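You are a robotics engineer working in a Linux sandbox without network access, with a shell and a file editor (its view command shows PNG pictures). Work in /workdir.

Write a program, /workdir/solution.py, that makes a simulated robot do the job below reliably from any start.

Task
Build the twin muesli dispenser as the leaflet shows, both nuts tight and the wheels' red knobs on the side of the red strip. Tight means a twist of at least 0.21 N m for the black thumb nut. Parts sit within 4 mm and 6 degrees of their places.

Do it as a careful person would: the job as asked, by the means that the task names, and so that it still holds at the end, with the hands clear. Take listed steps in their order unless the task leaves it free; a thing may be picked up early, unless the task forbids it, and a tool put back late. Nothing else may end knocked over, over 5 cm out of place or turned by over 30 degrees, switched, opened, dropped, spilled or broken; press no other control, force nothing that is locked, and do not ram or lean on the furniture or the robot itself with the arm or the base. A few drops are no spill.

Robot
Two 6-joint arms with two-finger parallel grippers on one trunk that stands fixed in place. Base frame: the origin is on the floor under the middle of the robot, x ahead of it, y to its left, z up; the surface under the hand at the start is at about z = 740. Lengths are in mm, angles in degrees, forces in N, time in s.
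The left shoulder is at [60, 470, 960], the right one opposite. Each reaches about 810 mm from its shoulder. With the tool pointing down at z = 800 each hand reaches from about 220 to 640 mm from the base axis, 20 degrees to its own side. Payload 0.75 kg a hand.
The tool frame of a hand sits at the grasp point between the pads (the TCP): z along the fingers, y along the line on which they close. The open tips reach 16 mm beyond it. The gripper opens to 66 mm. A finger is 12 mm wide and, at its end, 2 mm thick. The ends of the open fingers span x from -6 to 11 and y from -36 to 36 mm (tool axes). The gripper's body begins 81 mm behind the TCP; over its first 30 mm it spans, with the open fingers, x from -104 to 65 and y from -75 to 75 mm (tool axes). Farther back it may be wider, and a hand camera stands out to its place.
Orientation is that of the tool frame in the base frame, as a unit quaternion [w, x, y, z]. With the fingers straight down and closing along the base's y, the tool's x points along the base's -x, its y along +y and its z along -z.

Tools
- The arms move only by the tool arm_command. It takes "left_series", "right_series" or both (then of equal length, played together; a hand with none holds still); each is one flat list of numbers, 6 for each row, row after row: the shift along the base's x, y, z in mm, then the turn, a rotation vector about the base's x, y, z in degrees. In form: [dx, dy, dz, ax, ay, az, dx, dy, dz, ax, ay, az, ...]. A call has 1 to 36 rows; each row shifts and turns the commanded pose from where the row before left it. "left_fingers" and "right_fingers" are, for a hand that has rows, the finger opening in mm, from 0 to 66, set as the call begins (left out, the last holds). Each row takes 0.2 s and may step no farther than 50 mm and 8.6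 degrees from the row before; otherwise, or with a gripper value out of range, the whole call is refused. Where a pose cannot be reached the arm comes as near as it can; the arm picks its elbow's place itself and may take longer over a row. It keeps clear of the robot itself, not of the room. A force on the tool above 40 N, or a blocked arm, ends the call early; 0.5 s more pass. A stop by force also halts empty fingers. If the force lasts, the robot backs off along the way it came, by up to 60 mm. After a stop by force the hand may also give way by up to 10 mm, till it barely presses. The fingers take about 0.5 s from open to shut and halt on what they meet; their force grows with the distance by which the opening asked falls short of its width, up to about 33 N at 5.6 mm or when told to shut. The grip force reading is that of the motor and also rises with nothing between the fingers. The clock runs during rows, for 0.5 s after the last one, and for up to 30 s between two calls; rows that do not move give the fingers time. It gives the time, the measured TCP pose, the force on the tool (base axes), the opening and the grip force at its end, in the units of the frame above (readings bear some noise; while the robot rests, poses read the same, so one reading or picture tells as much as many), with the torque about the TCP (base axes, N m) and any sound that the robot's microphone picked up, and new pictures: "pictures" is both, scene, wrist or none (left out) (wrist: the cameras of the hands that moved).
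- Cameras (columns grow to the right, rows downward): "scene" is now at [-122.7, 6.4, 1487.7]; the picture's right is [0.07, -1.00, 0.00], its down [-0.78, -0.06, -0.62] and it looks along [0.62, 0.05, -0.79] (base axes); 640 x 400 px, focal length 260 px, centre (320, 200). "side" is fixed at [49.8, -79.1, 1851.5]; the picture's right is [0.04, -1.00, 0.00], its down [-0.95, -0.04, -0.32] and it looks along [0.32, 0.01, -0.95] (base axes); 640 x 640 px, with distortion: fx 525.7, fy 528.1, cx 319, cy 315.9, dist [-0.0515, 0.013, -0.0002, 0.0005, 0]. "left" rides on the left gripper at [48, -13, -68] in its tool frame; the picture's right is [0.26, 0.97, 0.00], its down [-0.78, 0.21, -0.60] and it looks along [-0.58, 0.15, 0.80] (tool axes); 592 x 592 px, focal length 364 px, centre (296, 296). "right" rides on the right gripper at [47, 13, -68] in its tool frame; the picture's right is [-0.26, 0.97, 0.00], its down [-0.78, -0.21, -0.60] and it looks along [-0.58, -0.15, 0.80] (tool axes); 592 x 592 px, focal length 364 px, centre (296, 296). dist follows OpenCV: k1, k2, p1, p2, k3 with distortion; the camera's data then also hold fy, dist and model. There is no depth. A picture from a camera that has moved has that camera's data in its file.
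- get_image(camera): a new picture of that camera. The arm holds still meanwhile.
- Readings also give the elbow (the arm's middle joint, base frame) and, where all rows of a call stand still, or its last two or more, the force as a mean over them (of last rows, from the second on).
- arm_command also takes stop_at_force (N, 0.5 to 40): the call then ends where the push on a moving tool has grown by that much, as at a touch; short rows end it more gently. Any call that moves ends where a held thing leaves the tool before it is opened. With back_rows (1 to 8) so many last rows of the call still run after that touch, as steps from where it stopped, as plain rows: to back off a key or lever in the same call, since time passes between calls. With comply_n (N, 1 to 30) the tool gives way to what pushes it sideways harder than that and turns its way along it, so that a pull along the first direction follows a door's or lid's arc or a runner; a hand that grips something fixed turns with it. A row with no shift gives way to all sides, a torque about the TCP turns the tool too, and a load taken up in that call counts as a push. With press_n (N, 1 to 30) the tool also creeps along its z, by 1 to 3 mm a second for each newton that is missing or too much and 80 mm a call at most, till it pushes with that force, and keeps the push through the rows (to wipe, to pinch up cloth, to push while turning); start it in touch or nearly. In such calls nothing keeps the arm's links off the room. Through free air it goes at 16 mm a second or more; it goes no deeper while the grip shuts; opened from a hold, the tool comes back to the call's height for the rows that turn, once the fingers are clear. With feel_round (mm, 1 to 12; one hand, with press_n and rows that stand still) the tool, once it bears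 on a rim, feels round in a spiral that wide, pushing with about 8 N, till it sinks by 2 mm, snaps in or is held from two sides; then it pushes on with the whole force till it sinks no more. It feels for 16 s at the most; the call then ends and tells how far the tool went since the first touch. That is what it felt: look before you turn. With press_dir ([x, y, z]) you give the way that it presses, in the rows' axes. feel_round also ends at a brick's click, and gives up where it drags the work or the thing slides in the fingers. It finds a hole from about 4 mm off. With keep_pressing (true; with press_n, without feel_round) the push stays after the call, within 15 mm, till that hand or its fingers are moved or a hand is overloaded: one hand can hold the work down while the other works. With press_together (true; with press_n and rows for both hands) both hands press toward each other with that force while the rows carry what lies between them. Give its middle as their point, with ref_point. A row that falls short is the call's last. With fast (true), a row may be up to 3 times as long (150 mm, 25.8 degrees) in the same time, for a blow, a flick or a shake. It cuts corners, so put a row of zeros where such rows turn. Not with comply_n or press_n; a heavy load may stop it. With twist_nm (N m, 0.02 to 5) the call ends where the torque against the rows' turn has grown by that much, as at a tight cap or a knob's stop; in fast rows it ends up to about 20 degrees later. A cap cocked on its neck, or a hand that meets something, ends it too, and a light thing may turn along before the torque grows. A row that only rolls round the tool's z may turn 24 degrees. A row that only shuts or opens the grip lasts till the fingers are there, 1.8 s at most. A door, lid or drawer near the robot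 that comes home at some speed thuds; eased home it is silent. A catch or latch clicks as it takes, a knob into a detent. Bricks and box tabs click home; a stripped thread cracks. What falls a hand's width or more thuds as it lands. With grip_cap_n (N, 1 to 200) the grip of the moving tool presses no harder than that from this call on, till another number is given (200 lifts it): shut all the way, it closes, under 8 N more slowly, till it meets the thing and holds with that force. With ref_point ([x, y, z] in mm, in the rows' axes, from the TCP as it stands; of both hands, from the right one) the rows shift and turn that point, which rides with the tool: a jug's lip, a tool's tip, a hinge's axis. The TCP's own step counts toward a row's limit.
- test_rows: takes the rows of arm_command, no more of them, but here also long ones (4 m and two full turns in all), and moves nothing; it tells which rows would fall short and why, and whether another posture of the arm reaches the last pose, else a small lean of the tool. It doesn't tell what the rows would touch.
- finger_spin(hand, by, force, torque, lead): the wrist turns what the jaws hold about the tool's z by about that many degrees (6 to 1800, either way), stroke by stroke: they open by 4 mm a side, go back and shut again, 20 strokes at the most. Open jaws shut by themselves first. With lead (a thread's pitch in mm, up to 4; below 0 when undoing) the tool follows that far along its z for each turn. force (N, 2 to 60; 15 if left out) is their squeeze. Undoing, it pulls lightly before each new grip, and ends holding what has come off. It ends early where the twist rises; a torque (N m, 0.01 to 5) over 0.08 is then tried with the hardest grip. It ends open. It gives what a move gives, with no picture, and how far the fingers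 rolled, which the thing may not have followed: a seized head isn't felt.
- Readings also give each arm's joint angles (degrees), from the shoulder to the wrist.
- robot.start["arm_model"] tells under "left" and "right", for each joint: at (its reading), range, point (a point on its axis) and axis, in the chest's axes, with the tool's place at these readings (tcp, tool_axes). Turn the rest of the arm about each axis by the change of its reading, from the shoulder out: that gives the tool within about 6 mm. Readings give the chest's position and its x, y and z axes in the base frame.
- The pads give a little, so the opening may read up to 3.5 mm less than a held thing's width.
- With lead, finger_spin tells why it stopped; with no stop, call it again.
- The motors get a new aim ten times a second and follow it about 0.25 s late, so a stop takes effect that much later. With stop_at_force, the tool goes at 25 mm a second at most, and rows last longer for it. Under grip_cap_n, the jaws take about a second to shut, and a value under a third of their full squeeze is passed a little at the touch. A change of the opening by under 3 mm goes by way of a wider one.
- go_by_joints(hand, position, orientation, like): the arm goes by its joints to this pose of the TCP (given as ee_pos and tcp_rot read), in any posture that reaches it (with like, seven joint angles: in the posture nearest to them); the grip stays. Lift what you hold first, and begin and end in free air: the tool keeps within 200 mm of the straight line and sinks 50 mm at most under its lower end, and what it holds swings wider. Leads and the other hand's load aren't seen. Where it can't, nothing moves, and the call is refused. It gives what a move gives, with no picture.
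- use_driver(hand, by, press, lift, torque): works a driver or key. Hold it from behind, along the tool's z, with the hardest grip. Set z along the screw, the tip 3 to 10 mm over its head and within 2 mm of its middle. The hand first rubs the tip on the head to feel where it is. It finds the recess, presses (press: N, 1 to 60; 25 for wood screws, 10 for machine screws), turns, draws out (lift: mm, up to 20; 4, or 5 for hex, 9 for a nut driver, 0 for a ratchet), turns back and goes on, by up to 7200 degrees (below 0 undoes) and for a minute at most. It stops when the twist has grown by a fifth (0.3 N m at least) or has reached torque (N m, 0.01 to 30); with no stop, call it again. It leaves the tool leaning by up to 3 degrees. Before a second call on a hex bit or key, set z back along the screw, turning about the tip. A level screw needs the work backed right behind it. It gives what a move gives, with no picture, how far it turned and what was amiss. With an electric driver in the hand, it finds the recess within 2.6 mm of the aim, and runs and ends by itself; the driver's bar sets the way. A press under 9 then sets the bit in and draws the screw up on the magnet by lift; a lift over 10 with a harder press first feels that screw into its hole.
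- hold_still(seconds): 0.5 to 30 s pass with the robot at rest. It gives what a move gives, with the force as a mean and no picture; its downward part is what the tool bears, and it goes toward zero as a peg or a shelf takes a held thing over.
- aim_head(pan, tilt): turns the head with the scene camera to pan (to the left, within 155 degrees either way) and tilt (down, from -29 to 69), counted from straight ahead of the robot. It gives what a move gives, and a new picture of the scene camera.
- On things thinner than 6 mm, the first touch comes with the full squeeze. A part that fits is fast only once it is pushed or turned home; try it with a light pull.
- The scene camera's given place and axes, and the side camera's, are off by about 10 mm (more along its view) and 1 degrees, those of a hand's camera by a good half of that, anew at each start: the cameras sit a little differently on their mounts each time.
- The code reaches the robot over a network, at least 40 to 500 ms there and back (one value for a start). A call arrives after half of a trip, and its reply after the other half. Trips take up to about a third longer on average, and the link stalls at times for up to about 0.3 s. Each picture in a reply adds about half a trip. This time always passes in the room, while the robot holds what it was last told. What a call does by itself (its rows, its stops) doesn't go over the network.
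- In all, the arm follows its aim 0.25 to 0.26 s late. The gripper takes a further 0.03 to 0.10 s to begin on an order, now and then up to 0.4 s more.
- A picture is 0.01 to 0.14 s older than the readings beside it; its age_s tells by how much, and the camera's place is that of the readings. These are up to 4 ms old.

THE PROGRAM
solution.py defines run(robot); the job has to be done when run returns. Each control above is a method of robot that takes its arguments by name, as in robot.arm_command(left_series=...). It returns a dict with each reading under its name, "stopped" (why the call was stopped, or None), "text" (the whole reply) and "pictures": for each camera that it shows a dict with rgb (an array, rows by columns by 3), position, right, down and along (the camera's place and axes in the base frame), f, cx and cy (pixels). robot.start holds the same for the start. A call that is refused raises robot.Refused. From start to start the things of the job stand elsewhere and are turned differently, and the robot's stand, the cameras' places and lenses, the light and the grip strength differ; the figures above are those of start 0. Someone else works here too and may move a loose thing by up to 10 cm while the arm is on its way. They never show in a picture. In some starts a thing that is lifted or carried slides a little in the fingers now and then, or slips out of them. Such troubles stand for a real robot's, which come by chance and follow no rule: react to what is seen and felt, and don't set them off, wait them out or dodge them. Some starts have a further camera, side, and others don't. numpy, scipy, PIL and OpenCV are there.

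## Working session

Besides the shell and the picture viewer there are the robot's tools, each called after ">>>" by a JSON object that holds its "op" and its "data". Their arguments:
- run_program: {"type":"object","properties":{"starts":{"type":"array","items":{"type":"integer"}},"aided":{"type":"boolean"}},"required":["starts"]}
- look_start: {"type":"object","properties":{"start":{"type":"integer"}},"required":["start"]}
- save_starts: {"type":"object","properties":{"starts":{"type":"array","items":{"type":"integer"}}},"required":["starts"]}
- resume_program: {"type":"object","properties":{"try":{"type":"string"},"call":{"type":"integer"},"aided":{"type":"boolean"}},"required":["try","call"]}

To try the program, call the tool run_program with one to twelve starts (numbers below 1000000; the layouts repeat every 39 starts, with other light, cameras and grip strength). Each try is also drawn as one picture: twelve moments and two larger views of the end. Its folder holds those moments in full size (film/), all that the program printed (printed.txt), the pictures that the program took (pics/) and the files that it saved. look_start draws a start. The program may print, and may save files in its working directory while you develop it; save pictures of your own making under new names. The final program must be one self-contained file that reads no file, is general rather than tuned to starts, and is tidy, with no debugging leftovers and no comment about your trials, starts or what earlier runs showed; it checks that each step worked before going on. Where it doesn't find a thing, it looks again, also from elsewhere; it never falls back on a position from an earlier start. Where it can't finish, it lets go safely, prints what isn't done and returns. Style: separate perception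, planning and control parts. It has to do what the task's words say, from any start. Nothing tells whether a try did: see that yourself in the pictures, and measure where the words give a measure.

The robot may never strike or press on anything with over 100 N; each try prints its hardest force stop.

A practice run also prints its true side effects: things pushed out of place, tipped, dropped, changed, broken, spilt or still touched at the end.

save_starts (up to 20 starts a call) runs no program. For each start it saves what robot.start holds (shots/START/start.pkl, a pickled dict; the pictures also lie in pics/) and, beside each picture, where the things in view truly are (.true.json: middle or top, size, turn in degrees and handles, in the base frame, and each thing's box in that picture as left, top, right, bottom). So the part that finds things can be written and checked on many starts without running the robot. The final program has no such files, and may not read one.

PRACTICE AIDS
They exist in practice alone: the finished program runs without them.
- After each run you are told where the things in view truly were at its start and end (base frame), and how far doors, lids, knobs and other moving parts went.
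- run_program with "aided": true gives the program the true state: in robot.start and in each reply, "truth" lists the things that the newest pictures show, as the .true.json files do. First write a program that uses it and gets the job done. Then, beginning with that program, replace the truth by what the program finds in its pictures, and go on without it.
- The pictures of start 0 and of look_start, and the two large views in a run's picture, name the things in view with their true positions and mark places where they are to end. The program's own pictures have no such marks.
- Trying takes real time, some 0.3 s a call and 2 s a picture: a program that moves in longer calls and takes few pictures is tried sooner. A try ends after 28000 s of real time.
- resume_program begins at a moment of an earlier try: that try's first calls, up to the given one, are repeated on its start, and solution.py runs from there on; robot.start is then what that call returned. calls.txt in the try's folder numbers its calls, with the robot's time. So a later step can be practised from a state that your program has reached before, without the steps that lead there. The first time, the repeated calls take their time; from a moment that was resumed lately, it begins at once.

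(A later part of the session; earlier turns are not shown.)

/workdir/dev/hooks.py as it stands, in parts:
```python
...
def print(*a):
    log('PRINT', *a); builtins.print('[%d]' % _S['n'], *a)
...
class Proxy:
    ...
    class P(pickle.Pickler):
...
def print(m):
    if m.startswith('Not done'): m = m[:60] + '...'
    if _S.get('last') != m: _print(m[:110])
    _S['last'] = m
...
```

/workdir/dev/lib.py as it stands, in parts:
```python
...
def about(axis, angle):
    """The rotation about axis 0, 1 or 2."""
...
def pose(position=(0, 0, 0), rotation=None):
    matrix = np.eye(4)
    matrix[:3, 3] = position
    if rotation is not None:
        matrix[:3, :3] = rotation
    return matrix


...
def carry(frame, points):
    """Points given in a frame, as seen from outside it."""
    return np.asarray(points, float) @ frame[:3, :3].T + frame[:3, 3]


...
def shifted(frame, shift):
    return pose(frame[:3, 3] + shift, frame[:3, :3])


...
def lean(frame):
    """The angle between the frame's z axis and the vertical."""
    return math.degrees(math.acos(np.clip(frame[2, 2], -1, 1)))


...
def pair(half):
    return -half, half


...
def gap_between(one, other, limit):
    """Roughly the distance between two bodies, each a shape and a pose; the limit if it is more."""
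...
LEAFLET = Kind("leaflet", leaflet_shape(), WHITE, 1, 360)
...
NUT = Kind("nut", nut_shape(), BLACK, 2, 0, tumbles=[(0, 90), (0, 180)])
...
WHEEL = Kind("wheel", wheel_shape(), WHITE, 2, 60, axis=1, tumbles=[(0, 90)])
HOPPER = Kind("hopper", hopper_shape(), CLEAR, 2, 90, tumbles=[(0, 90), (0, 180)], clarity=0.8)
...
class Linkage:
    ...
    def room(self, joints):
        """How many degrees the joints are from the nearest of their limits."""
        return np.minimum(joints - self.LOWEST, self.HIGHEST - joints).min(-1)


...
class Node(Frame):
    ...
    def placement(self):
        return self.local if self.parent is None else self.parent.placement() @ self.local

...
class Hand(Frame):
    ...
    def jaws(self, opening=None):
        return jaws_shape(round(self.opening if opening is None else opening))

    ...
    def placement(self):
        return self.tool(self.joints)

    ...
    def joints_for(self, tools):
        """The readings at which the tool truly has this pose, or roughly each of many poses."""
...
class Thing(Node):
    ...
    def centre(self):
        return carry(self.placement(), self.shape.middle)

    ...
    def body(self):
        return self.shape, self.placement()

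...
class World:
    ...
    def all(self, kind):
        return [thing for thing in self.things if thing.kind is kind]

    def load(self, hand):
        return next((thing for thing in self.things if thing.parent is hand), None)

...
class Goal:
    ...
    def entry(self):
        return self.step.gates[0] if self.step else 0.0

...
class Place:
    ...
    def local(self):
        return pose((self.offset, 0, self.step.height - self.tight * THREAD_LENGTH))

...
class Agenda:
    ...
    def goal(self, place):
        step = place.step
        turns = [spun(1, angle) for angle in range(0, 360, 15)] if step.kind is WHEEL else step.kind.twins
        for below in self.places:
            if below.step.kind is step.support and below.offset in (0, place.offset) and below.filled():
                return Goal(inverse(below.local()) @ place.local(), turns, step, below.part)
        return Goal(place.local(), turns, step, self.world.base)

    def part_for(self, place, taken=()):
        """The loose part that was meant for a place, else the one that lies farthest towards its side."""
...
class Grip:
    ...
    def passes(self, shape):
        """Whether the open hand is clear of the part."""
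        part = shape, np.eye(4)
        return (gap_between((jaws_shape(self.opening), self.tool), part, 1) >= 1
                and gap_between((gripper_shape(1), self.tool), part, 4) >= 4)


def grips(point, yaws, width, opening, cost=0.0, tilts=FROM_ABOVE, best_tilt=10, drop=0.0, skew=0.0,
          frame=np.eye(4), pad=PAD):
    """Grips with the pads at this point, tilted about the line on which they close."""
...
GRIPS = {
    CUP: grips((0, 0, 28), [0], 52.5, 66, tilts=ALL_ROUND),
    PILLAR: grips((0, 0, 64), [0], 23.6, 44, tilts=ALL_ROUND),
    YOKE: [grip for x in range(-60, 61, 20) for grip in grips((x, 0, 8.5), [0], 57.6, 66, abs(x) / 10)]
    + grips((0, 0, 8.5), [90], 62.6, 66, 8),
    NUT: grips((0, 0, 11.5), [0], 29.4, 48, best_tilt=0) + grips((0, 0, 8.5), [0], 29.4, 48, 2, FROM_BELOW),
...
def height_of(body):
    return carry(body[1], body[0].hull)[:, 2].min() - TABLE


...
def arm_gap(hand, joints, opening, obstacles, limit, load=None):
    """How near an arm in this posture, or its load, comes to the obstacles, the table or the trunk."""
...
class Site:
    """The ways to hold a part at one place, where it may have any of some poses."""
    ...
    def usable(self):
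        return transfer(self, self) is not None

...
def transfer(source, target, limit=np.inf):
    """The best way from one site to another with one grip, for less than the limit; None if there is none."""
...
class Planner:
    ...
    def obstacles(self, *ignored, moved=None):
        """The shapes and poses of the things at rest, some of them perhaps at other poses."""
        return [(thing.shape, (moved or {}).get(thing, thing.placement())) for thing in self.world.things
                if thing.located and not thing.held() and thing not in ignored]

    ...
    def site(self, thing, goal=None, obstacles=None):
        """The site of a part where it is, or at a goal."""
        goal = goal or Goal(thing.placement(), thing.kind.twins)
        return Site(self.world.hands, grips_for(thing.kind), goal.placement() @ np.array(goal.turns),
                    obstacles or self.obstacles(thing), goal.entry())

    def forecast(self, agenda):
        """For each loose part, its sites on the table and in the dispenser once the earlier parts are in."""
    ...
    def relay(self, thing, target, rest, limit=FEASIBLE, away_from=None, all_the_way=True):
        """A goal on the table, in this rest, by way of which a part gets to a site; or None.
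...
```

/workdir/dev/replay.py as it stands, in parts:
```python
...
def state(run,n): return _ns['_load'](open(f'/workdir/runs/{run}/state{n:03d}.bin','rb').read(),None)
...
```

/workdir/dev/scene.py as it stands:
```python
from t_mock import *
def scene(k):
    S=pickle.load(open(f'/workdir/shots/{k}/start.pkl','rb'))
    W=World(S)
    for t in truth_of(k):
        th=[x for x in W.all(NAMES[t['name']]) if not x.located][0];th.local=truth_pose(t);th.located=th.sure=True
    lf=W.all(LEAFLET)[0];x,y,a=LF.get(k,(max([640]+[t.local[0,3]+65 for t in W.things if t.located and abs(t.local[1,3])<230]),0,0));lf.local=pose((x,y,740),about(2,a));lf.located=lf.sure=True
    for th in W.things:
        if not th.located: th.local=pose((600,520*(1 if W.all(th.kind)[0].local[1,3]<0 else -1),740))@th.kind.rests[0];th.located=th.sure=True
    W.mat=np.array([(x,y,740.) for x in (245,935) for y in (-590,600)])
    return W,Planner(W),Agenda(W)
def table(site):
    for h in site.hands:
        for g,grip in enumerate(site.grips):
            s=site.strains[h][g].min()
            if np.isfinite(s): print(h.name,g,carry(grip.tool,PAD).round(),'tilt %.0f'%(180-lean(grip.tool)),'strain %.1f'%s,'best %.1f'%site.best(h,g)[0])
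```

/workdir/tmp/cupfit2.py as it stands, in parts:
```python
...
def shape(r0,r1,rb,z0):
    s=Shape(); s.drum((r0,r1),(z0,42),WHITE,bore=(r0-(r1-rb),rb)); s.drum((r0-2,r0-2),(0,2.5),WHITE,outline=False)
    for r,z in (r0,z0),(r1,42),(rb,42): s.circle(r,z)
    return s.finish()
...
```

```bash
cd /workdir/dev; export OMP_NUM_THREADS=1; cat > ../tmp/why.py <<'E'
from replay import *
def why(W,site,label):
    print('==',label, site.place)
    rows=[]
    for hand in site.hands:
        q=hand.joints_for(site.stations); room=np.minimum(q-hand.linkage.LOWEST,hand.linkage.HIGHEST-q)  # g,pose,station,joint
        r=room.min((2,3))
        for g,i in zip(*np.nonzero(r>-12)):
            grip=site.grips[g]; tools=site.stations[g,i]
            hj=height_of((hand.jaws(grip.opening),tools[0]))
            gaps=[arm_gap(hand,hand.joints_for(t),grip.opening,site.obstacles,12) for t in tools]
            score=min(r[g,i],min(gaps)-2,3*(hj-1))
            st,j=np.unravel_index(room[g,i].argmin(),(4,6))
            rows.append((score,hand.name,g,i,'tilt %.0f room %.1f (st %d j %d) hj %.1f gaps %s q %s'%(180-lean(tools[0]),r[g,i],st,j,hj,np.round(gaps,1),q[g,i,0].round())))
    rows.sort(key=lambda r:-r[0])
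    for r in rows[:6]: print('  %.1f'%r[0],*r[1:])
if __name__=='__main__':
    J=state('019_start56',14); W=J.world
    n=max(W.all(NUT),key=lambda t:t.centre()[0]); why(W,J.planner.site(n),'nut 56')
    J=state('019_start50',401); W=J.world
    for pl in J.agenda.places:
        if pl.step.kind is WHEEL:
            t=J.agenda.part_for(pl); why(W,J.planner.site(t,J.agenda.goal(pl)),'wheel 50 %s'%pl)
    print([h.errors[:15].round(1) for h in W.hands])
E
time PYTHONPATH=.:$PYTHONPATH python ../tmp/why.py
```

```text
== nut 56 [639.1    1.25 740.01]
  -2.7 left 8 33 tilt 60 room -2.1 (st 2 j 3) hj 4.8 gaps [-0.7 -0.6  7.9 12. ] q [-42.  70.  48.  77.  10. -84.]
  -2.7 right 8 5 tilt 60 room -2.7 (st 0 j 1) hj 4.8 gaps [-0.7  6.3 12.  12. ] q [ 35.  72.  45.  74.  15. -86.]
  -3.1 left 7 32 tilt 50 room -3.1 (st 0 j 1) hj 4.6 gaps [ 7.5 12.  12.  12. ] q [-39.  72.  38.  -4.  20.   3.]
  -4.1 left 7 33 tilt 50 room -4.1 (st 0 j 1) hj 4.6 gaps [ 3.7 12.  12.  12. ] q [-41.  73.  36.  22.  23. -28.]
  -4.4 right 7 4 tilt 50 room -4.4 (st 0 j 1) hj 4.6 gaps [ 9.2  8.7  8.3 12. ] q [39. 73. 36.  3. 23. -8.]
  -4.4 left 8 34 tilt 60 room -4.4 (st 0 j 1) hj 4.8 gaps [-0.7 -0.6  8.  12. ] q [-45.  73.  42.  71.  23. -83.]
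== wheel 50 the wheel at -50 mm along the base [561.89   1.25 871.68]
  -1.0 right 257 0 tilt 40 room 1.9 (st 3 j 2) hj 124.7 gaps [ 1.  1. 12. 12.] q [ 51.  57.  39. -32.  59.  60.]
  -1.0 right 278 0 tilt 40 room 8.3 (st 3 j 2) hj 124.9 gaps [ 1.   1.1 12.  12. ] q [  51.   56.   43.  -33.   58. -118.]
  -1.0 right 231 0 tilt 50 room 11.2 (st 0 j 1) hj 124.8 gaps [ 1.   1.   1.1 12. ] q [ 51.  58.  43. -45.  51.  71.]
  -1.0 right 258 0 tilt 45 room 14.1 (st 0 j 1) hj 124.7 gaps [ 1.  1. 12. 12.] q [ 52.  55.  46. -40.  54.  68.]
  -1.0 right 251 0 tilt 50 room 11.9 (st 0 j 1) hj 124.9 gaps [ 1.   1.   1.1 12. ] q [  52.   57.   46.  -46.   51. -107.]
  -1.0 right 232 0 tilt 60 room 13.0 (st 0 j 1) hj 125.0 gaps [ 1.   1.   3.2 12. ] q [ 53.  56.  53. -64.  47.  89.]
== wheel 50 the wheel at +50 mm along the base [555.7  100.55 871.28]
  5.5 left 28 4 tilt 60 room 14.4 (st 0 j 1) hj 122.5 gaps [ 7.5 12.  12.  12. ] q [-20.  55.  54. -64.  60.   2.]
  5.5 left 84 3 tilt 60 room 14.4 (st 0 j 1) hj 122.5 gaps [ 7.5 12.  12.  12. ] q [-20.  55.  54. -64.  60.   2.]
  5.5 left 140 2 tilt 60 room 14.4 (st 0 j 1) hj 122.5 gaps [ 7.5 12.  12.  12. ] q [-20.  55.  54. -64.  60.   2.]
  5.5 left 196 1 tilt 60 room 14.4 (st 0 j 1) hj 122.5 gaps [ 7.5 12.  12.  12. ] q [-20.  55.  54. -64.  60.   2.]
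  5.5 left 28 3 tilt 45 room 11.6 (st 3 j 2) hj 125.4 gaps [ 7.5 12.  12.  12. ] q [-23.  56.  43. -43.  64. -16.]
  5.5 left 84 2 tilt 45 room 11.6 (st 3 j 2) hj 125.4 gaps [ 7.5 12.  12.  12. ] q [-23.  56.  43. -43.  64. -16.]
[array([ 0.7, -0.1, -0.1, -1.2,  2.3,  3.4,  0. ,  0. , -0. , -0. , -0.3,  0. ,  0.2, -0.5, -0.7]), array([ 1.1, -0.1,  0.7, -2.2, -0.7, -1. ,  0. ,  0. , -0.1, -0. , -0.1,  0. , -0.2,  0.8,  1. ])]
real	2m48.365s
user	2m45.976s
sys	0m1.104s
```

```bash
cd /workdir/dev; export OMP_NUM_THREADS=1; cat > ../tmp/why2.py <<'E'
from replay import *
J=state('019_start50',401); W=J.world; P=J.planner
pl=[p for p in J.agenda.places if p.step.kind is WHEEL][0]; t=J.agenda.part_for(pl); goal=J.agenda.goal(pl)
obst=P.obstacles(t); poses=goal.placement()@np.array(goal.turns)
for drop in 0,15,25:
  for y in -46,-49:
    gs=[g for g in grips((0,y,0),pair(90),29.0,46,0,tilts=range(-60,61,5),drop=drop) if g.passes(WHEEL.shape)]
    site=Site(W.hands,gs,poses,obst,goal.entry()); rows=[]
    for hand in W.hands:
        q=hand.joints_for(site.stations); room=np.minimum(q-hand.linkage.LOWEST,hand.linkage.HIGHEST-q); r=room.min((2,3))
        for g,i in zip(*np.nonzero(r>-6)):
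            gap=12
            for tool in site.stations[g,i][:2]: gap=arm_gap(hand,hand.joints_for(tool),46,obst,gap)
            st,j=np.unravel_index(room[g,i].argmin(),(4,6))
            rows.append((min(r[g,i],2*(gap-2)),hand.name,'own tilt %.0f roll %d'%(180-lean(gs[g].tool),15*i),'tilt %.0f room %.1f (st %d j %d) gap %.1f'%(180-lean(site.stations[g,i,0]),r[g,i],st,j,gap),q[g,i,0].round()))
    rows.sort(key=lambda r:-r[0]); print('drop',drop,'y',y)
    for r in rows[:3]: print('  %.1f'%r[0],*r[1:])
E
time PYTHONPATH=.:$PYTHONPATH python ../tmp/why2.py; python - <<'E'
import json,glob
for k in range(29):
    ts={}
    for f in glob.glob(f'/workdir/shots/{k}/pics/*.true.json'):
        d=json.load(open(f)); d=d if isinstance(d,list) else d.get('things',d)
        for t in d:
            if t['name']=='dispenser base': ts=t
    print(k,ts['centre'][:2],ts['yaw'],end=' | ')
E
```

```text
drop 0 y -46
  -3.8 right own tilt 20 roll 315 tilt 48 room -2.9 (st 3 j 2) gap 0.1 [33. 62. 35. 37. 46. 22.]
  -4.3 left own tilt 15 roll 60 tilt 61 room 12.9 (st 0 j 1) gap -0.2 [-32.  56.  54. -67.  32.  -0.]
  -4.7 left own tilt 20 roll 60 tilt 62 room 15.1 (st 0 j 4) gap -0.4 [-33.  54.  60. -73.  25.   5.]
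drop 0 y -49
  -3.4 right own tilt 25 roll 315 tilt 50 room 10.6 (st 0 j 1) gap 0.3 [34. 58. 43. 37. 37. 22.]
  -4.4 left own tilt 20 roll 60 tilt 62 room 14.9 (st 0 j 1) gap -0.2 [-33.  54.  59. -72.  25.   4.]
  -4.5 left own tilt 25 roll 60 tilt 63 room 8.5 (st 0 j 4) gap -0.3 [-35.  52.  63. -80.  19.  12.]
drop 15 y -46
  0.4 right own tilt 15 roll 300 tilt 61 room 5.9 (st 0 j 1) gap 2.2 [29. 63. 37. 62. 49.  5.]
  -2.6 right own tilt 20 roll 300 tilt 62 room 10.6 (st 0 j 1) gap 0.7 [30. 58. 47. 67. 40. -1.]
  -2.9 right own tilt 25 roll 315 tilt 50 room 12.5 (st 0 j 1) gap 0.6 [34. 56. 43. 36. 38. 23.]
drop 15 y -49
  4.6 right own tilt 15 roll 300 tilt 61 room 4.7 (st 0 j 1) gap 4.3 [29. 64. 34. 62. 49.  6.]
  1.9 right own tilt 20 roll 300 tilt 62 room 9.7 (st 0 j 1) gap 3.0 [30. 59. 45. 66. 41.  0.]
  -0.1 right own tilt 25 roll 315 tilt 50 room 11.1 (st 3 j 2) gap 1.9 [34. 57. 42. 35. 39. 23.]
drop 25 y -46
  0.5 right own tilt 15 roll 300 tilt 61 room 6.6 (st 0 j 1) gap 2.2 [29. 62. 36. 62. 49.  7.]
  -0.7 right own tilt 10 roll 285 tilt 75 room -0.7 (st 0 j 1) gap 2.3 [26. 70. 31. 82. 56. -5.]
  -2.9 right own tilt 20 roll 315 tilt 48 room -2.9 (st 3 j 2) gap 2.2 [33. 61. 32. 35. 49. 25.]
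drop 25 y -49
  5.2 right own tilt 15 roll 300 tilt 61 room 5.2 (st 3 j 2) gap 4.6 [29. 64. 34. 61. 50.  8.]
  2.0 right own tilt 20 roll 300 tilt 62 room 10.5 (st 0 j 1) gap 3.0 [30. 58. 45. 65. 41.  2.]
  -0.1 right own tilt 25 roll 315 tilt 50 room 11.1 (st 3 j 2) gap 1.9 [34. 57. 41. 34. 40. 25.]
0 [411.0, -42.0] -87.0 | 1 [468.0, -55.0] -90.0 | 2 [419.0, -29.0] -91.0 | 3 [464.0, -55.0] -92.0 | 4 [436.0, 26.0] -89.0 | 5 [497.0, 57.0] -91.0 | 6 [474.0, 55.0] -83.0 | 7 [466.0, -33.0] -84.0 | 8 [486.0, -59.0] -91.0 | 9 [482.0, 30.0] -90.0 | 10 [519.0, -77.0] 120.0 | 11 [563.0, 50.0] 92.0 | 12 [479.0, 47.0] -90.0 | 13 [462.0, -53.0] 93.0 | 14 [523.0, -15.0] 88.0 | 15 [481.0, 36.0] -89.0 | 16 [459.0, -32.0] -90.0 | 17 [475.0, 30.0] -93.0 | 18 [509.0, 138.0] -88.0 | 19 [469.0, -33.0] -89.0 | 20 [470.0, 25.0] -90.0 | 21 [376.0, 105.0] -97.0 | 22 [417.0, -35.0] -88.0 | 23 [421.0, -72.0] -83.0 | 24 [469.0, 55.0] 62.0 | 25 [477.0, 114.0] -94.0 | 26 [466.0, 56.0] -87.0 | 27 [483.0, 21.0] -89.0 | 28 [432.0, -7.0] -90.0 | 
real	0m8.549s
user	0m8.015s
sys	0m0.362s
```

```bash
cd /workdir/dev; export OMP_NUM_THREADS=1; cat t_moved.py; PYTHONPATH=.:$PYTHONPATH timeout 500 python t_moved.py 2>&1 | tail -5
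```

```text
from replay import *
import copy
rng=np.random.default_rng(int(os.environ.get('SEED',0)))
rec=[]
_c=Belief.correct
def correct(self,node,camera,s):
    if isinstance(node,Thing): rec.append((node,s))
    return _c(self,node,camera,s)
Belief.correct=correct
World.survey=lambda *a:None
for run in sys.argv[1:]:
    for n,kind,k,off in firsts(run):
        J=state(run,n); W=J.world; name,p,op=picture(run,k); h=put(W,name,p,op)
        place=[q for q in J.agenda.places if q.step.kind.name==kind and q.offset==off][0]; th=J.agenda.part_for(place)
        if th is None: continue
        i=W.things.index(th); rec.clear(); seen=W.look(h,p,[th]); true=th.placement()
        for t,s in rec: print('GOOD',run,n,t.kind.name,int(t is th),int(t.parent is not None),'%.2f %.2f %d %.0f'%(s.support,s.support,s.edges,s.surprise))
        if th not in seen: print('UNSEEN',run,n,kind); continue
        for trial in range(14 if kind=='yoke' else 3):
            J=state(run,n); W=J.world; h=put(W,name,p,op); th=W.things[i]
            d=rng.uniform(8,60); a=rng.uniform(0,360)
            if kind=='yoke' or trial==0: a=heading(th.local[:,0])+180*rng.integers(2)+rng.normal(0,3)+(90*rng.integers(2) if kind!='yoke' else 0)
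            th.local=shifted(th.local,about(2,a)[:,0]*d); rec.clear(); seen=W.look(h,p,[th])
            e=np.linalg.norm((th.placement()-true)[:3,3])
            if th in seen and e>2.5:
                s=[s for t,s in rec if t is th][0]; print('WRONG',run,n,kind,'moved %.0f err %.0f'%(d,e),'%.2f %.2f %d %.0f'%(s.support,s.support,s.edges,s.surprise),flush=True)
            else: print('FINE',kind,int(th in seen),int(th.sure))
```

```bash
cd /workdir; grep "^\[\(38[89]\|39[0-9]\|4[0-5][0-9]\) " runs/019_start64/log.txt | grep -v "togo\|TRUE" | cut -c1-210 | sed 's/ F\[.*//' | head -70; cd dev; export OMP_NUM_THREADS=1; cat > ../tmp/h64.py <<'E'
from replay import *
for run,n in ('019_start64',386),('019_start64',404),('019_start57',438):
    n=max(int(f[-7:-4]) for f in glob.glob(f'/workdir/runs/{run}/state*.bin') if int(f[-7:-4])<=n)
    J=state(run,n); W=J.world; P=J.planner
    for t,(s,g) in P.forecast(J.agenda).items():
        d=transfer(s,g); print(run,n,t.kind.name,t.centre(),g.place,d and (round(d.cost,1),d.hand.name),t in J.settled, 'target best',round(transfer(g,g).cost/2,1),transfer(g,g).hand.name)
        if t.kind is HOPPER:
            r=P.relay(t,g,t.kind.rests[0],80); print('  relay',r and r.local[:3,3], r and (transfer(s,P.site(t,r)).cost, transfer(P.site(t,r),g).cost))
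E
PYTHONPATH=.:$PYTHONPATH python ../tmp/h64.py
```

```text
[388 1438s]  look r hop 0.87/393/5 
[388 1438s] PICK hopper right [ 539.2 -396.4  794.1] lean 0 tilt 40 drop 0.0 q [ 26.   45.9  60.  -38.2  90.1 109.4]
[392 1451s]  look r *hop 0.96/172/21  inhand[ 1.2  1.6  0.8  3.7 -4.7  1.4]
[392 1451s] PRINT Setback: there is no free way for the right arm.
[392 1451s] STATE clear_hands
[393 1484s]  look r *hop 0.93/174/5 MISS:lid1  off[-1.1  0.4 18.1 -0.3 -0.1  0.1] inhand[ 1.3  1.7  0.8  3.6 -4.9  1.5]
[394 1487s]  look r *hop 0.85/174/1  off[-0.4 -0.4  4.4  0.1 -0.   0.2] inhand[ 1.4  1.8  0.7  3.5 -5.   1.5]
[395 1490s]  look r *hop 0.75/173/1  off[0.3 0.3 0.1 0.  0.  0.2] inhand[ 1.4  1.8  0.7  3.5 -5.   1.5]
[395 1490s]   PRESS hopper to -1.5  -> h 0.1 
[397 1496s] PLACED hopper table [ 0.5  0.4  0.3  0.3 -0.1  0.4]
[399 1505s] GLIMPSE ['hopper [ 456. -231.  794.] 0', 'lid [ 362. -363.  756.] 0']
[400 1511s]  look l bas 0.83/453/1 hop 0.94/468/2 yok 0.87/142/0 lid 0.86/113/1 
[402 1522s]  look r bas 0.70/449/3 hop 0.89/438/2 yok 0.76/165/1 lid 0.73/100/1 
[403 1528s]  look r lid 0.94/185/2 
[404 1560s]  look r lid 0.96/60/0 bas 0.63/34/1 hop 0.79/456/0 
[404 1560s] PREPARE None 0s
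[404 1560s] STATE install the hopper at +50 mm along the base
[405 1579s]  look r hop 0.85/392/3 hop 0.93/123/3 whe 0.77/38/2 cha 0.68/34/2 
[405 1579s] PICK hopper right [ 450.  -225.8  794. ] lean 0 tilt 40 drop 0.0 q [   9.8   20.   106.6   44.1   67.7 -121.3]
[409 1593s]  look r WIDE(0.61) *hop 0.92/156/13  inhand[ 0.   1.6 -0.2  7.3 -1.2  1.2]
[409 1593s] PRINT Setback: the hopper has slid too far in the fingers.
[409 1593s] STATE clear_hands
[410 1598s]  look r *hop 0.93/156/1  off[-0.1 -0.3 18.3  0.  -0.1 -0. ] inhand[-0.   1.6 -0.2  7.4 -1.2  1.3]
[411 1601s]  look r *hop 0.84/157/0 pil 0.51/17/3  off[-1.7 -1.   3.2 -0.3  0.3 -0. ] inhand[-0.   1.7 -0.2  7.4 -1.2  1.3]
[412 1604s]  look r *hop 0.72/156/0 pil 0.57/16/0  off[ 0.7 -0.1 -0.2 -0.  -0.1 -0.2] inhand[-0.   1.7 -0.3  7.4 -1.2  1.3]
[412 1604s]   PRESS hopper to -1.5  -> h -0.2 
[414 1610s] PLACED hopper table [ 1.  -0.2  0.1 -0.1 -0.2 -0.1]
[416 1619s] GLIMPSE ['hopper [ 460. -228.  794.] 0']
[417 1625s]  look l bas 0.84/457/0 hop 0.92/488/1 yok 0.88/143/0 lid 0.83/115/0 
[419 1635s]  look r bas 0.70/449/2 hop 0.88/439/3 yok 0.77/167/1 lid 0.73/101/0 
[420 1639s]  look r lid 0.73/24/1 bas 0.62/19/0 hop 0.87/444/0 
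[420 1639s] PREPARE None 0s
[420 1639s] STATE install the hopper at +50 mm along the base
[421 1651s]  look r hop 0.90/390/4 lid 0.76/41/3 
[421 1651s] PICK hopper right [ 450.6 -224.8  794. ] lean 0 tilt 40 drop 0.0 q [ 52.   35.1  80.5 -41.2  77.7 109.2]
[426 1665s]  look r WIDE(0.91) *hop 0.92/159/12  inhand[ 0.4  1.5  0.8  6.9 -1.6  1.2]
[426 1665s] STATE clear_hands
[428 1678s]  look r *hop 0.92/160/1  off[ 0.9  0.6 15.9 -0.1 -0.2  0.2] inhand[ 0.4  1.6  0.7  6.9 -1.6  1.3]
[429 1680s]  look r *hop 0.85/160/0 pil 0.63/18/1  off[-2.  -1.3  3.7 -0.2  0.3 -0. ] inhand[ 0.4  1.6  0.7  6.9 -1.6  1.3]
[430 1683s]  look r *hop 0.72/160/0 pil 0.64/17/0  off[0.2 0.  0.1 0.1 0.  0. ] inhand[ 0.4  1.6  0.7  6.9 -1.6  1.3]
[430 1683s]   PRESS hopper to -1.5  -> h 0.1 
[432 1689s] PLACED hopper table [ 0.4 -0.8  0.2 -0.2 -0.2  0.2]
[434 1698s] GLIMPSE ['hopper [ 456. -231.  794.] 0']
[435 1704s]  look l bas 0.84/463/0 hop 0.93/497/0 yok 0.87/143/0 lid 0.82/110/0 
[437 1716s]  look r bas 0.70/448/1 hop 0.88/437/2 yok 0.76/167/1 lid 0.71/100/0 
[438 1720s]  look r lid 0.75/31/1 bas 0.73/19/0 hop 0.87/445/1 
[438 1720s] PREPARE None 0s
[438 1720s] STATE install the hopper at +50 mm along the base
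[439 1732s]  look r hop 0.90/390/7 lid 0.72/43/4 
[439 1732s] PICK hopper right [ 450.  -224.9  794. ] lean 0 tilt 40 drop 0.0 q [ 52.   34.6  81.3 -41.2  77.4 109.4]
[443 1744s]  look r *hop 0.94/157/18  inhand[ 1.5  1.7 -0.   5.1 -1.3  1.2]
[444 1753s]  look r *hop 0.78/159/2 cha 0.53/153/1 yok 0.66/53/0 bas 0.90/22/2 lid 0.59/103/0  off[ 1.3 -1.5 21.4 -0.2  0.1 -0.2] inhand[ 1.6  1.8 -0.1  5.  -1.3  1.3]
[445 1758s]  look r *hop 0.79/159/1 MISS:hop1 yok 0.68/53/1 whe 0.63/92/2 bas 0.92/22/1 cha 0.53/62/1 lid 0.59/103/0  off[ 0.8  0.2 21.9  0.2 -0.1  0.1] inhand[ 1.7  1.8 -0.2  5.  -1.3  1.4]
[446 1762s]  look r *hop 0.73/159/1 MISS:hop2 yok 0.67/51/0 bas 0.95/24/0 whe 0.63/91/1 lid 0.63/103/0  off[-0.3  1.9 16.1  0.3 -0.   0.2] inhand[ 1.7  1.8 -0.2  5.  -1.4  1.4]
[447 1766s]  look r *hop 0.64/159/0 yok 0.70/55/0 bas 0.94/29/1 whe 0.63/92/1 cha 0.51/28/0 lid 0.62/103/0  off[ 0.7 -0.2 12.   0.   0.  -0.1] inhand[ 1.7  1.8 -0.2  4.9 -1.4  1.4]
[448 1771s]  look r *hop 0.61/161/16 cha 0.55/152/1 yok 0.67/54/0 bas 0.94/29/0 cha 0.54/27/0 lid 0.63/103/0  off[ 1.7  0.7  8.   0.4 -1.  -0. ] inhand[ 1.7  1.8 -0.3  5.2 -1.4  1.2]
[448 1771s]   PRESS hopper to 1.1  -> h 8.0 [7.4 8.6]
[449 1775s]  look r *hop 0.66/160/0 MISS:hop3 yok 0.66/55/1 bas 0.92/30/3 whe 0.65/93/1 lid 0.64/102/0  off[-1.1 -1.3 16.1 -0.1  0.2  0.1] inhand[ 1.7  1.8 -0.3  5.1 -1.4  1.2]
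[450 1778s]  look r *hop 0.79/160/1 cha 0.50/149/1 MISS:hop4 yok 0.68/50/1 whe 0.64/92/1 bas 0.94/21/0 cha 0.53/63/2 lid 0.60/103/0  off[ 1.3  0.4 21.2  0.4 -0.3 -0.1] inhand[ 1.7  1.9 -0.3  5.1 -1.4  1.2]
[451 1782s]  look r *hop 0.65/161/3 yok 0.67/53/0 bas 0.94/26/1 whe 0.64/92/0 MISS:cha1 lid 0.66/104/0  off[ 0.3  1.7 12.7  0.4  0.1 -0.1] inhand[ 1.7  1.9 -0.2  4.9 -1.5  1.3]
[452 1787s]  look r *hop 0.62/161/1 cha 0.51/152/1 yok 0.67/58/0 bas 0.90/34/0 cha 0.51/26/0 lid 0.64/103/0  off[-0.5 -1.2 11.4 -0.2  0.1 -0. ] inhand[ 1.7  1.9 -0.2  4.8 -1.5  1.3]
[454 1798s]  look r *hop 0.59/161/0 MISS:hop5 bas 0.89/40/1 yok 0.69/60/1 whe 0.77/76/0 lid 0.62/101/0  off[-0.4 -0.7  1.6 -0.1  0.1  0.3] inhand[ 1.7  1.9 -0.2  4.8 -1.6  1.4]
[454 1798s]   PRESS hopper to 1.1 circles -> h 1.6 [1.6 1.5]
[456 1806s]  look r hop 0.79/386/9 hop 0.52/351/2 yok 0.67/58/1 bas 0.91/33/0 lid 0.61/97/0 
[456 1806s] PLACED hopper  [-0.1  0.1  0.5  0.1  0.1  0.1]
[456 1806s] STATE install the lid at -50 mm along the base
[458 1816s]  look l lid 0.82/167/22 
[458 1816s] PICK lid left [511.5 516.  755.7] lean 0 tilt 10 drop 0.0 q [  7.4  23.7 104.7  -6.   41.   -6.4]
019_start64 386 hopper [ 539.28 -396.41  794.05] [477.55  70.91 897.74] (np.float64(4.3), 'right') False target best 0.4 left
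  relay [350.  50. 740.] (np.float64(0.21256494545494528), np.float64(0.7394283820288564))
019_start64 386 lid [511.42 516.19 755.7 ] [483.93 170.12 997.92] (np.float64(0.2), 'left') False target best 0.1 left
019_start64 386 lid [ 354.5  -354.69  755.9 ] [477.16  70.56 997.52] (np.float64(5.2), 'right') False target best 0.5 left
019_start64 404 hopper [ 449.56 -225.69  794.  ] [477.04  70.49 897.72] (np.float64(4.3), 'right') False target best 0.4 left
  relay [325.   0. 740.] (np.float64(0.17263322476532314), np.float64(0.7480395610091856))
019_start64 404 lid [511.5  516.16 755.69] [483.39 169.67 998.16] (np.float64(0.2), 'left') False target best 0.1 left
019_start64 404 lid [ 353.48 -354.25  756.02] [476.63  70.13 997.5 ] (np.float64(5.2), 'right') False target best 0.5 left
019_start57 438 hopper [ 538.69 -346.98  794.07] [508.6   87.67 897.15] None False target best 0.4 left
  relay [375.   0. 740.] (np.float64(0.1951113876421142), np.float64(0.7394637659225871))
019_start57 438 lid [410.42 573.88 755.97] [504.91 187.84 997.5 ] (np.float64(0.5), 'left') False target best 0.2 left
019_start57 438 lid [ 418.64 -387.53  755.81] [508.76  88.95 997.19] (np.float64(8.8), 'right') False target best 0.9 left
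```

```bash
cd /workdir; python - <<'E'
import pickle,glob,numpy as np
n=0
for f in sorted(glob.glob('runs/01[4-9]_start*/truth.pkl')):
    T=pickle.load(open(f,'rb')); n+=1
    ks=sorted(T); seen={}; out=[]
    for k in ks:
        for t in T[k]:
            if 'centre' not in t or t['centre'][2]>796 or 'base' in t['name']: continue
            key=(t['name'],round(t['yaw']),round(t['centre'][2]))
            c=np.array(t['centre'][:2])
            if key in seen and not any(np.linalg.norm(c-d)<25 for d in seen[key]) and np.linalg.norm(c-seen[key][-1])<115:
                out.append('%s %s->%s d=%s @%d'%(t['name'].split()[-1],seen[key][-1].astype(int),c.astype(int),(c-seen[key][-1]).astype(int),k))
            if not any(np.linalg.norm(c-d)<25 for d in seen.get(key,[])): seen.setdefault(key,[]).append(c)
    if out: print(f.split('/')[1],*out,sep=' | ')
print(n)
E
```

```text
014_start10 | cup [499 146]->[492 201] d=[-7 55] @29
014_start25 | chamber [598 -60]->[639 -26] d=[41 34] @471
014_start7 | cup [328  99]->[300 193] d=[-28  94] @24
016_start14 | cup [520 -64]->[523  36] d=[  3 100] @49 | cup [521 -64]->[525  35] d=[ 4 99] @50 | cup [521 -64]->[525  34] d=[ 4 98] @51
016_start17 | nut [580 -22]->[553 -87] d=[-27 -65] @13
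016_start21 | wheel [219 318]->[294 372] d=[75 54] @24
017_start14 | cup [520 -64]->[524  34] d=[ 4 98] @52 | cup [525  34]->[519 -65] d=[ -6 -99] @134 | cup [523  34]->[518 -65] d=[ -5 -99] @265
017_start2 | wheel [ 340 -322]->[ 427 -316] d=[87  6] @328
017_start20 | nut [379 445]->[320 466] d=[-59  21] @91
018_start44 | chamber [621 -74]->[ 616 -134] d=[ -5 -60] @14
018_start52 | cup [368 173]->[319 125] d=[-49 -48] @46
018_start85 | hopper [654 252]->[608 195] d=[-46 -57] @337
018_start86 | cup [ 367 -238]->[ 286 -228] d=[-81  10] @25
019_start56 | nut [580 -22]->[636  -2] d=[56 20] @14
019_start58 | hopper [ 612 -325]->[ 674 -344] d=[ 62 -19] @357
019_start59 | cup [328 264]->[391 226] d=[ 63 -38] @14
019_start61 | chamber [402 303]->[377 367] d=[-25  64] @287
61
```

```bash
cd /workdir/dev; export OMP_NUM_THREADS=1; cat > t_wedge.py <<'E'
from scene import *
rng=np.random.default_rng(int(os.environ.get('SEED',0)))
def clear(W,th,T):
    c=carry(T,th.shape.middle)
    return 215<c[0]<700 and abs(c[1])<590 and min(gap_between((th.shape,T),o.body(),20) for o in W.things if o is not th)>=12
for k in map(int,sys.argv[1:]):
    W,P,A=scene(k); t0=time.time(); n=0; out=[]
    for th in W.things:
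        if th.kind not in GRIPS: continue
        T0=th.local
        for rep in range(6):
            for _ in range(30):
                T=shifted(T0,about(2,rng.uniform(0,360))[:,0]*rng.uniform(55,100))
                if clear(W,th,T): break
            else: continue
            n+=1; c=carry(T,th.shape.middle); d=min(np.linalg.norm((c-h.linkage.shoulder)[:2]) for h in W.hands)
            if d<660: continue
            th.local=T
            fixed=[o.body() for o in (W.base,W.all(LEAFLET)[0])]
            if not P.site(th,None,fixed).usable():
                free=P.site(th,None,[(W.base.shape,pose((0,0,-500)))]).usable()
                out.append('%s%s d%.0f %s'%(th.kind.name,c[:2].round(),d,'blocked' if free else 'far'))
            th.local=T0
    print(k,n,'%.0fs'%(time.time()-t0),out,flush=True)
E
(PYTHONPATH=.:$PYTHONPATH timeout 560 python t_wedge.py $(seq 0 2 28) > ../tmp/a.txt & PYTHONPATH=.:$PYTHONPATH timeout 560 python t_wedge.py $(seq 1 2 27) > ../tmp/b.txt; wait); cat ../tmp/a.txt ../tmp/b.txt | sort -n; grep -n "^LF" *.py
```

```text
0 90 1s []
1 90 1s ['nut[630.  -7.] d734 far']
2 90 1s []
3 90 1s []
4 89 1s []
5 90 1s []
6 90 1s []
7 90 0s []
8 90 0s []
9 90 1s []
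10 90 0s []
11 90 1s []
12 90 1s ['yoke[587.  14.] d696 far', 'yoke[606.  17.] d709 far', 'yoke[599. -14.] d706 far', 'yoke[595. -11.] d705 far', 'yoke[605.   1.] d719 far']
13 90 2s []
14 90 2s ['nut[653. -20.] d745 far', 'nut[612.  -0.] d725 blocked', 'nut[697. -40.] d769 far', 'nut[693. -32.] d770 far', 'nut[633.  12.] d733 blocked', 'wheel[690. 148.] d708 far', 'wheel[678.  94.] d723 far']
15 90 1s ['nut[656. -20.] d747 far']
16 90 1s []
17 90 1s ['nut[632.  -5.] d737 far', 'wheel[646. 108.] d689 far']
18 90 2s ['cup[654.  -6.] d754 far', 'cup[677.  -7.] d771 far', 'cup[680.  23.] d765 far', 'nut[664.  12.] d758 far', 'nut[670.  48.] d742 far', 'nut[674.  21.] d760 far']
19 89 1s []
20 90 0s []
21 90 0s []
22 90 1s []
23 90 0s []
24 90 0s []
25 90 2s ['chamber[634. -14.] d734 far', 'chamber[643.  -6.] d745 far']
26 90 1s []
27 90 1s []
28 90 0s []
t_mock.py:6:LF={12:(655,50,0),0:(647,-23,-3),1:(669,-55,7),10:(694,-26,8),11:(711,138,5),13:(686,-84,7),14:(746,-33,0),18:(752,49,-8),21:(611,62,7),24:(642,24,8),25:(676,161,3),27:(717,-6,-2),5:(695,-5,1)}
```

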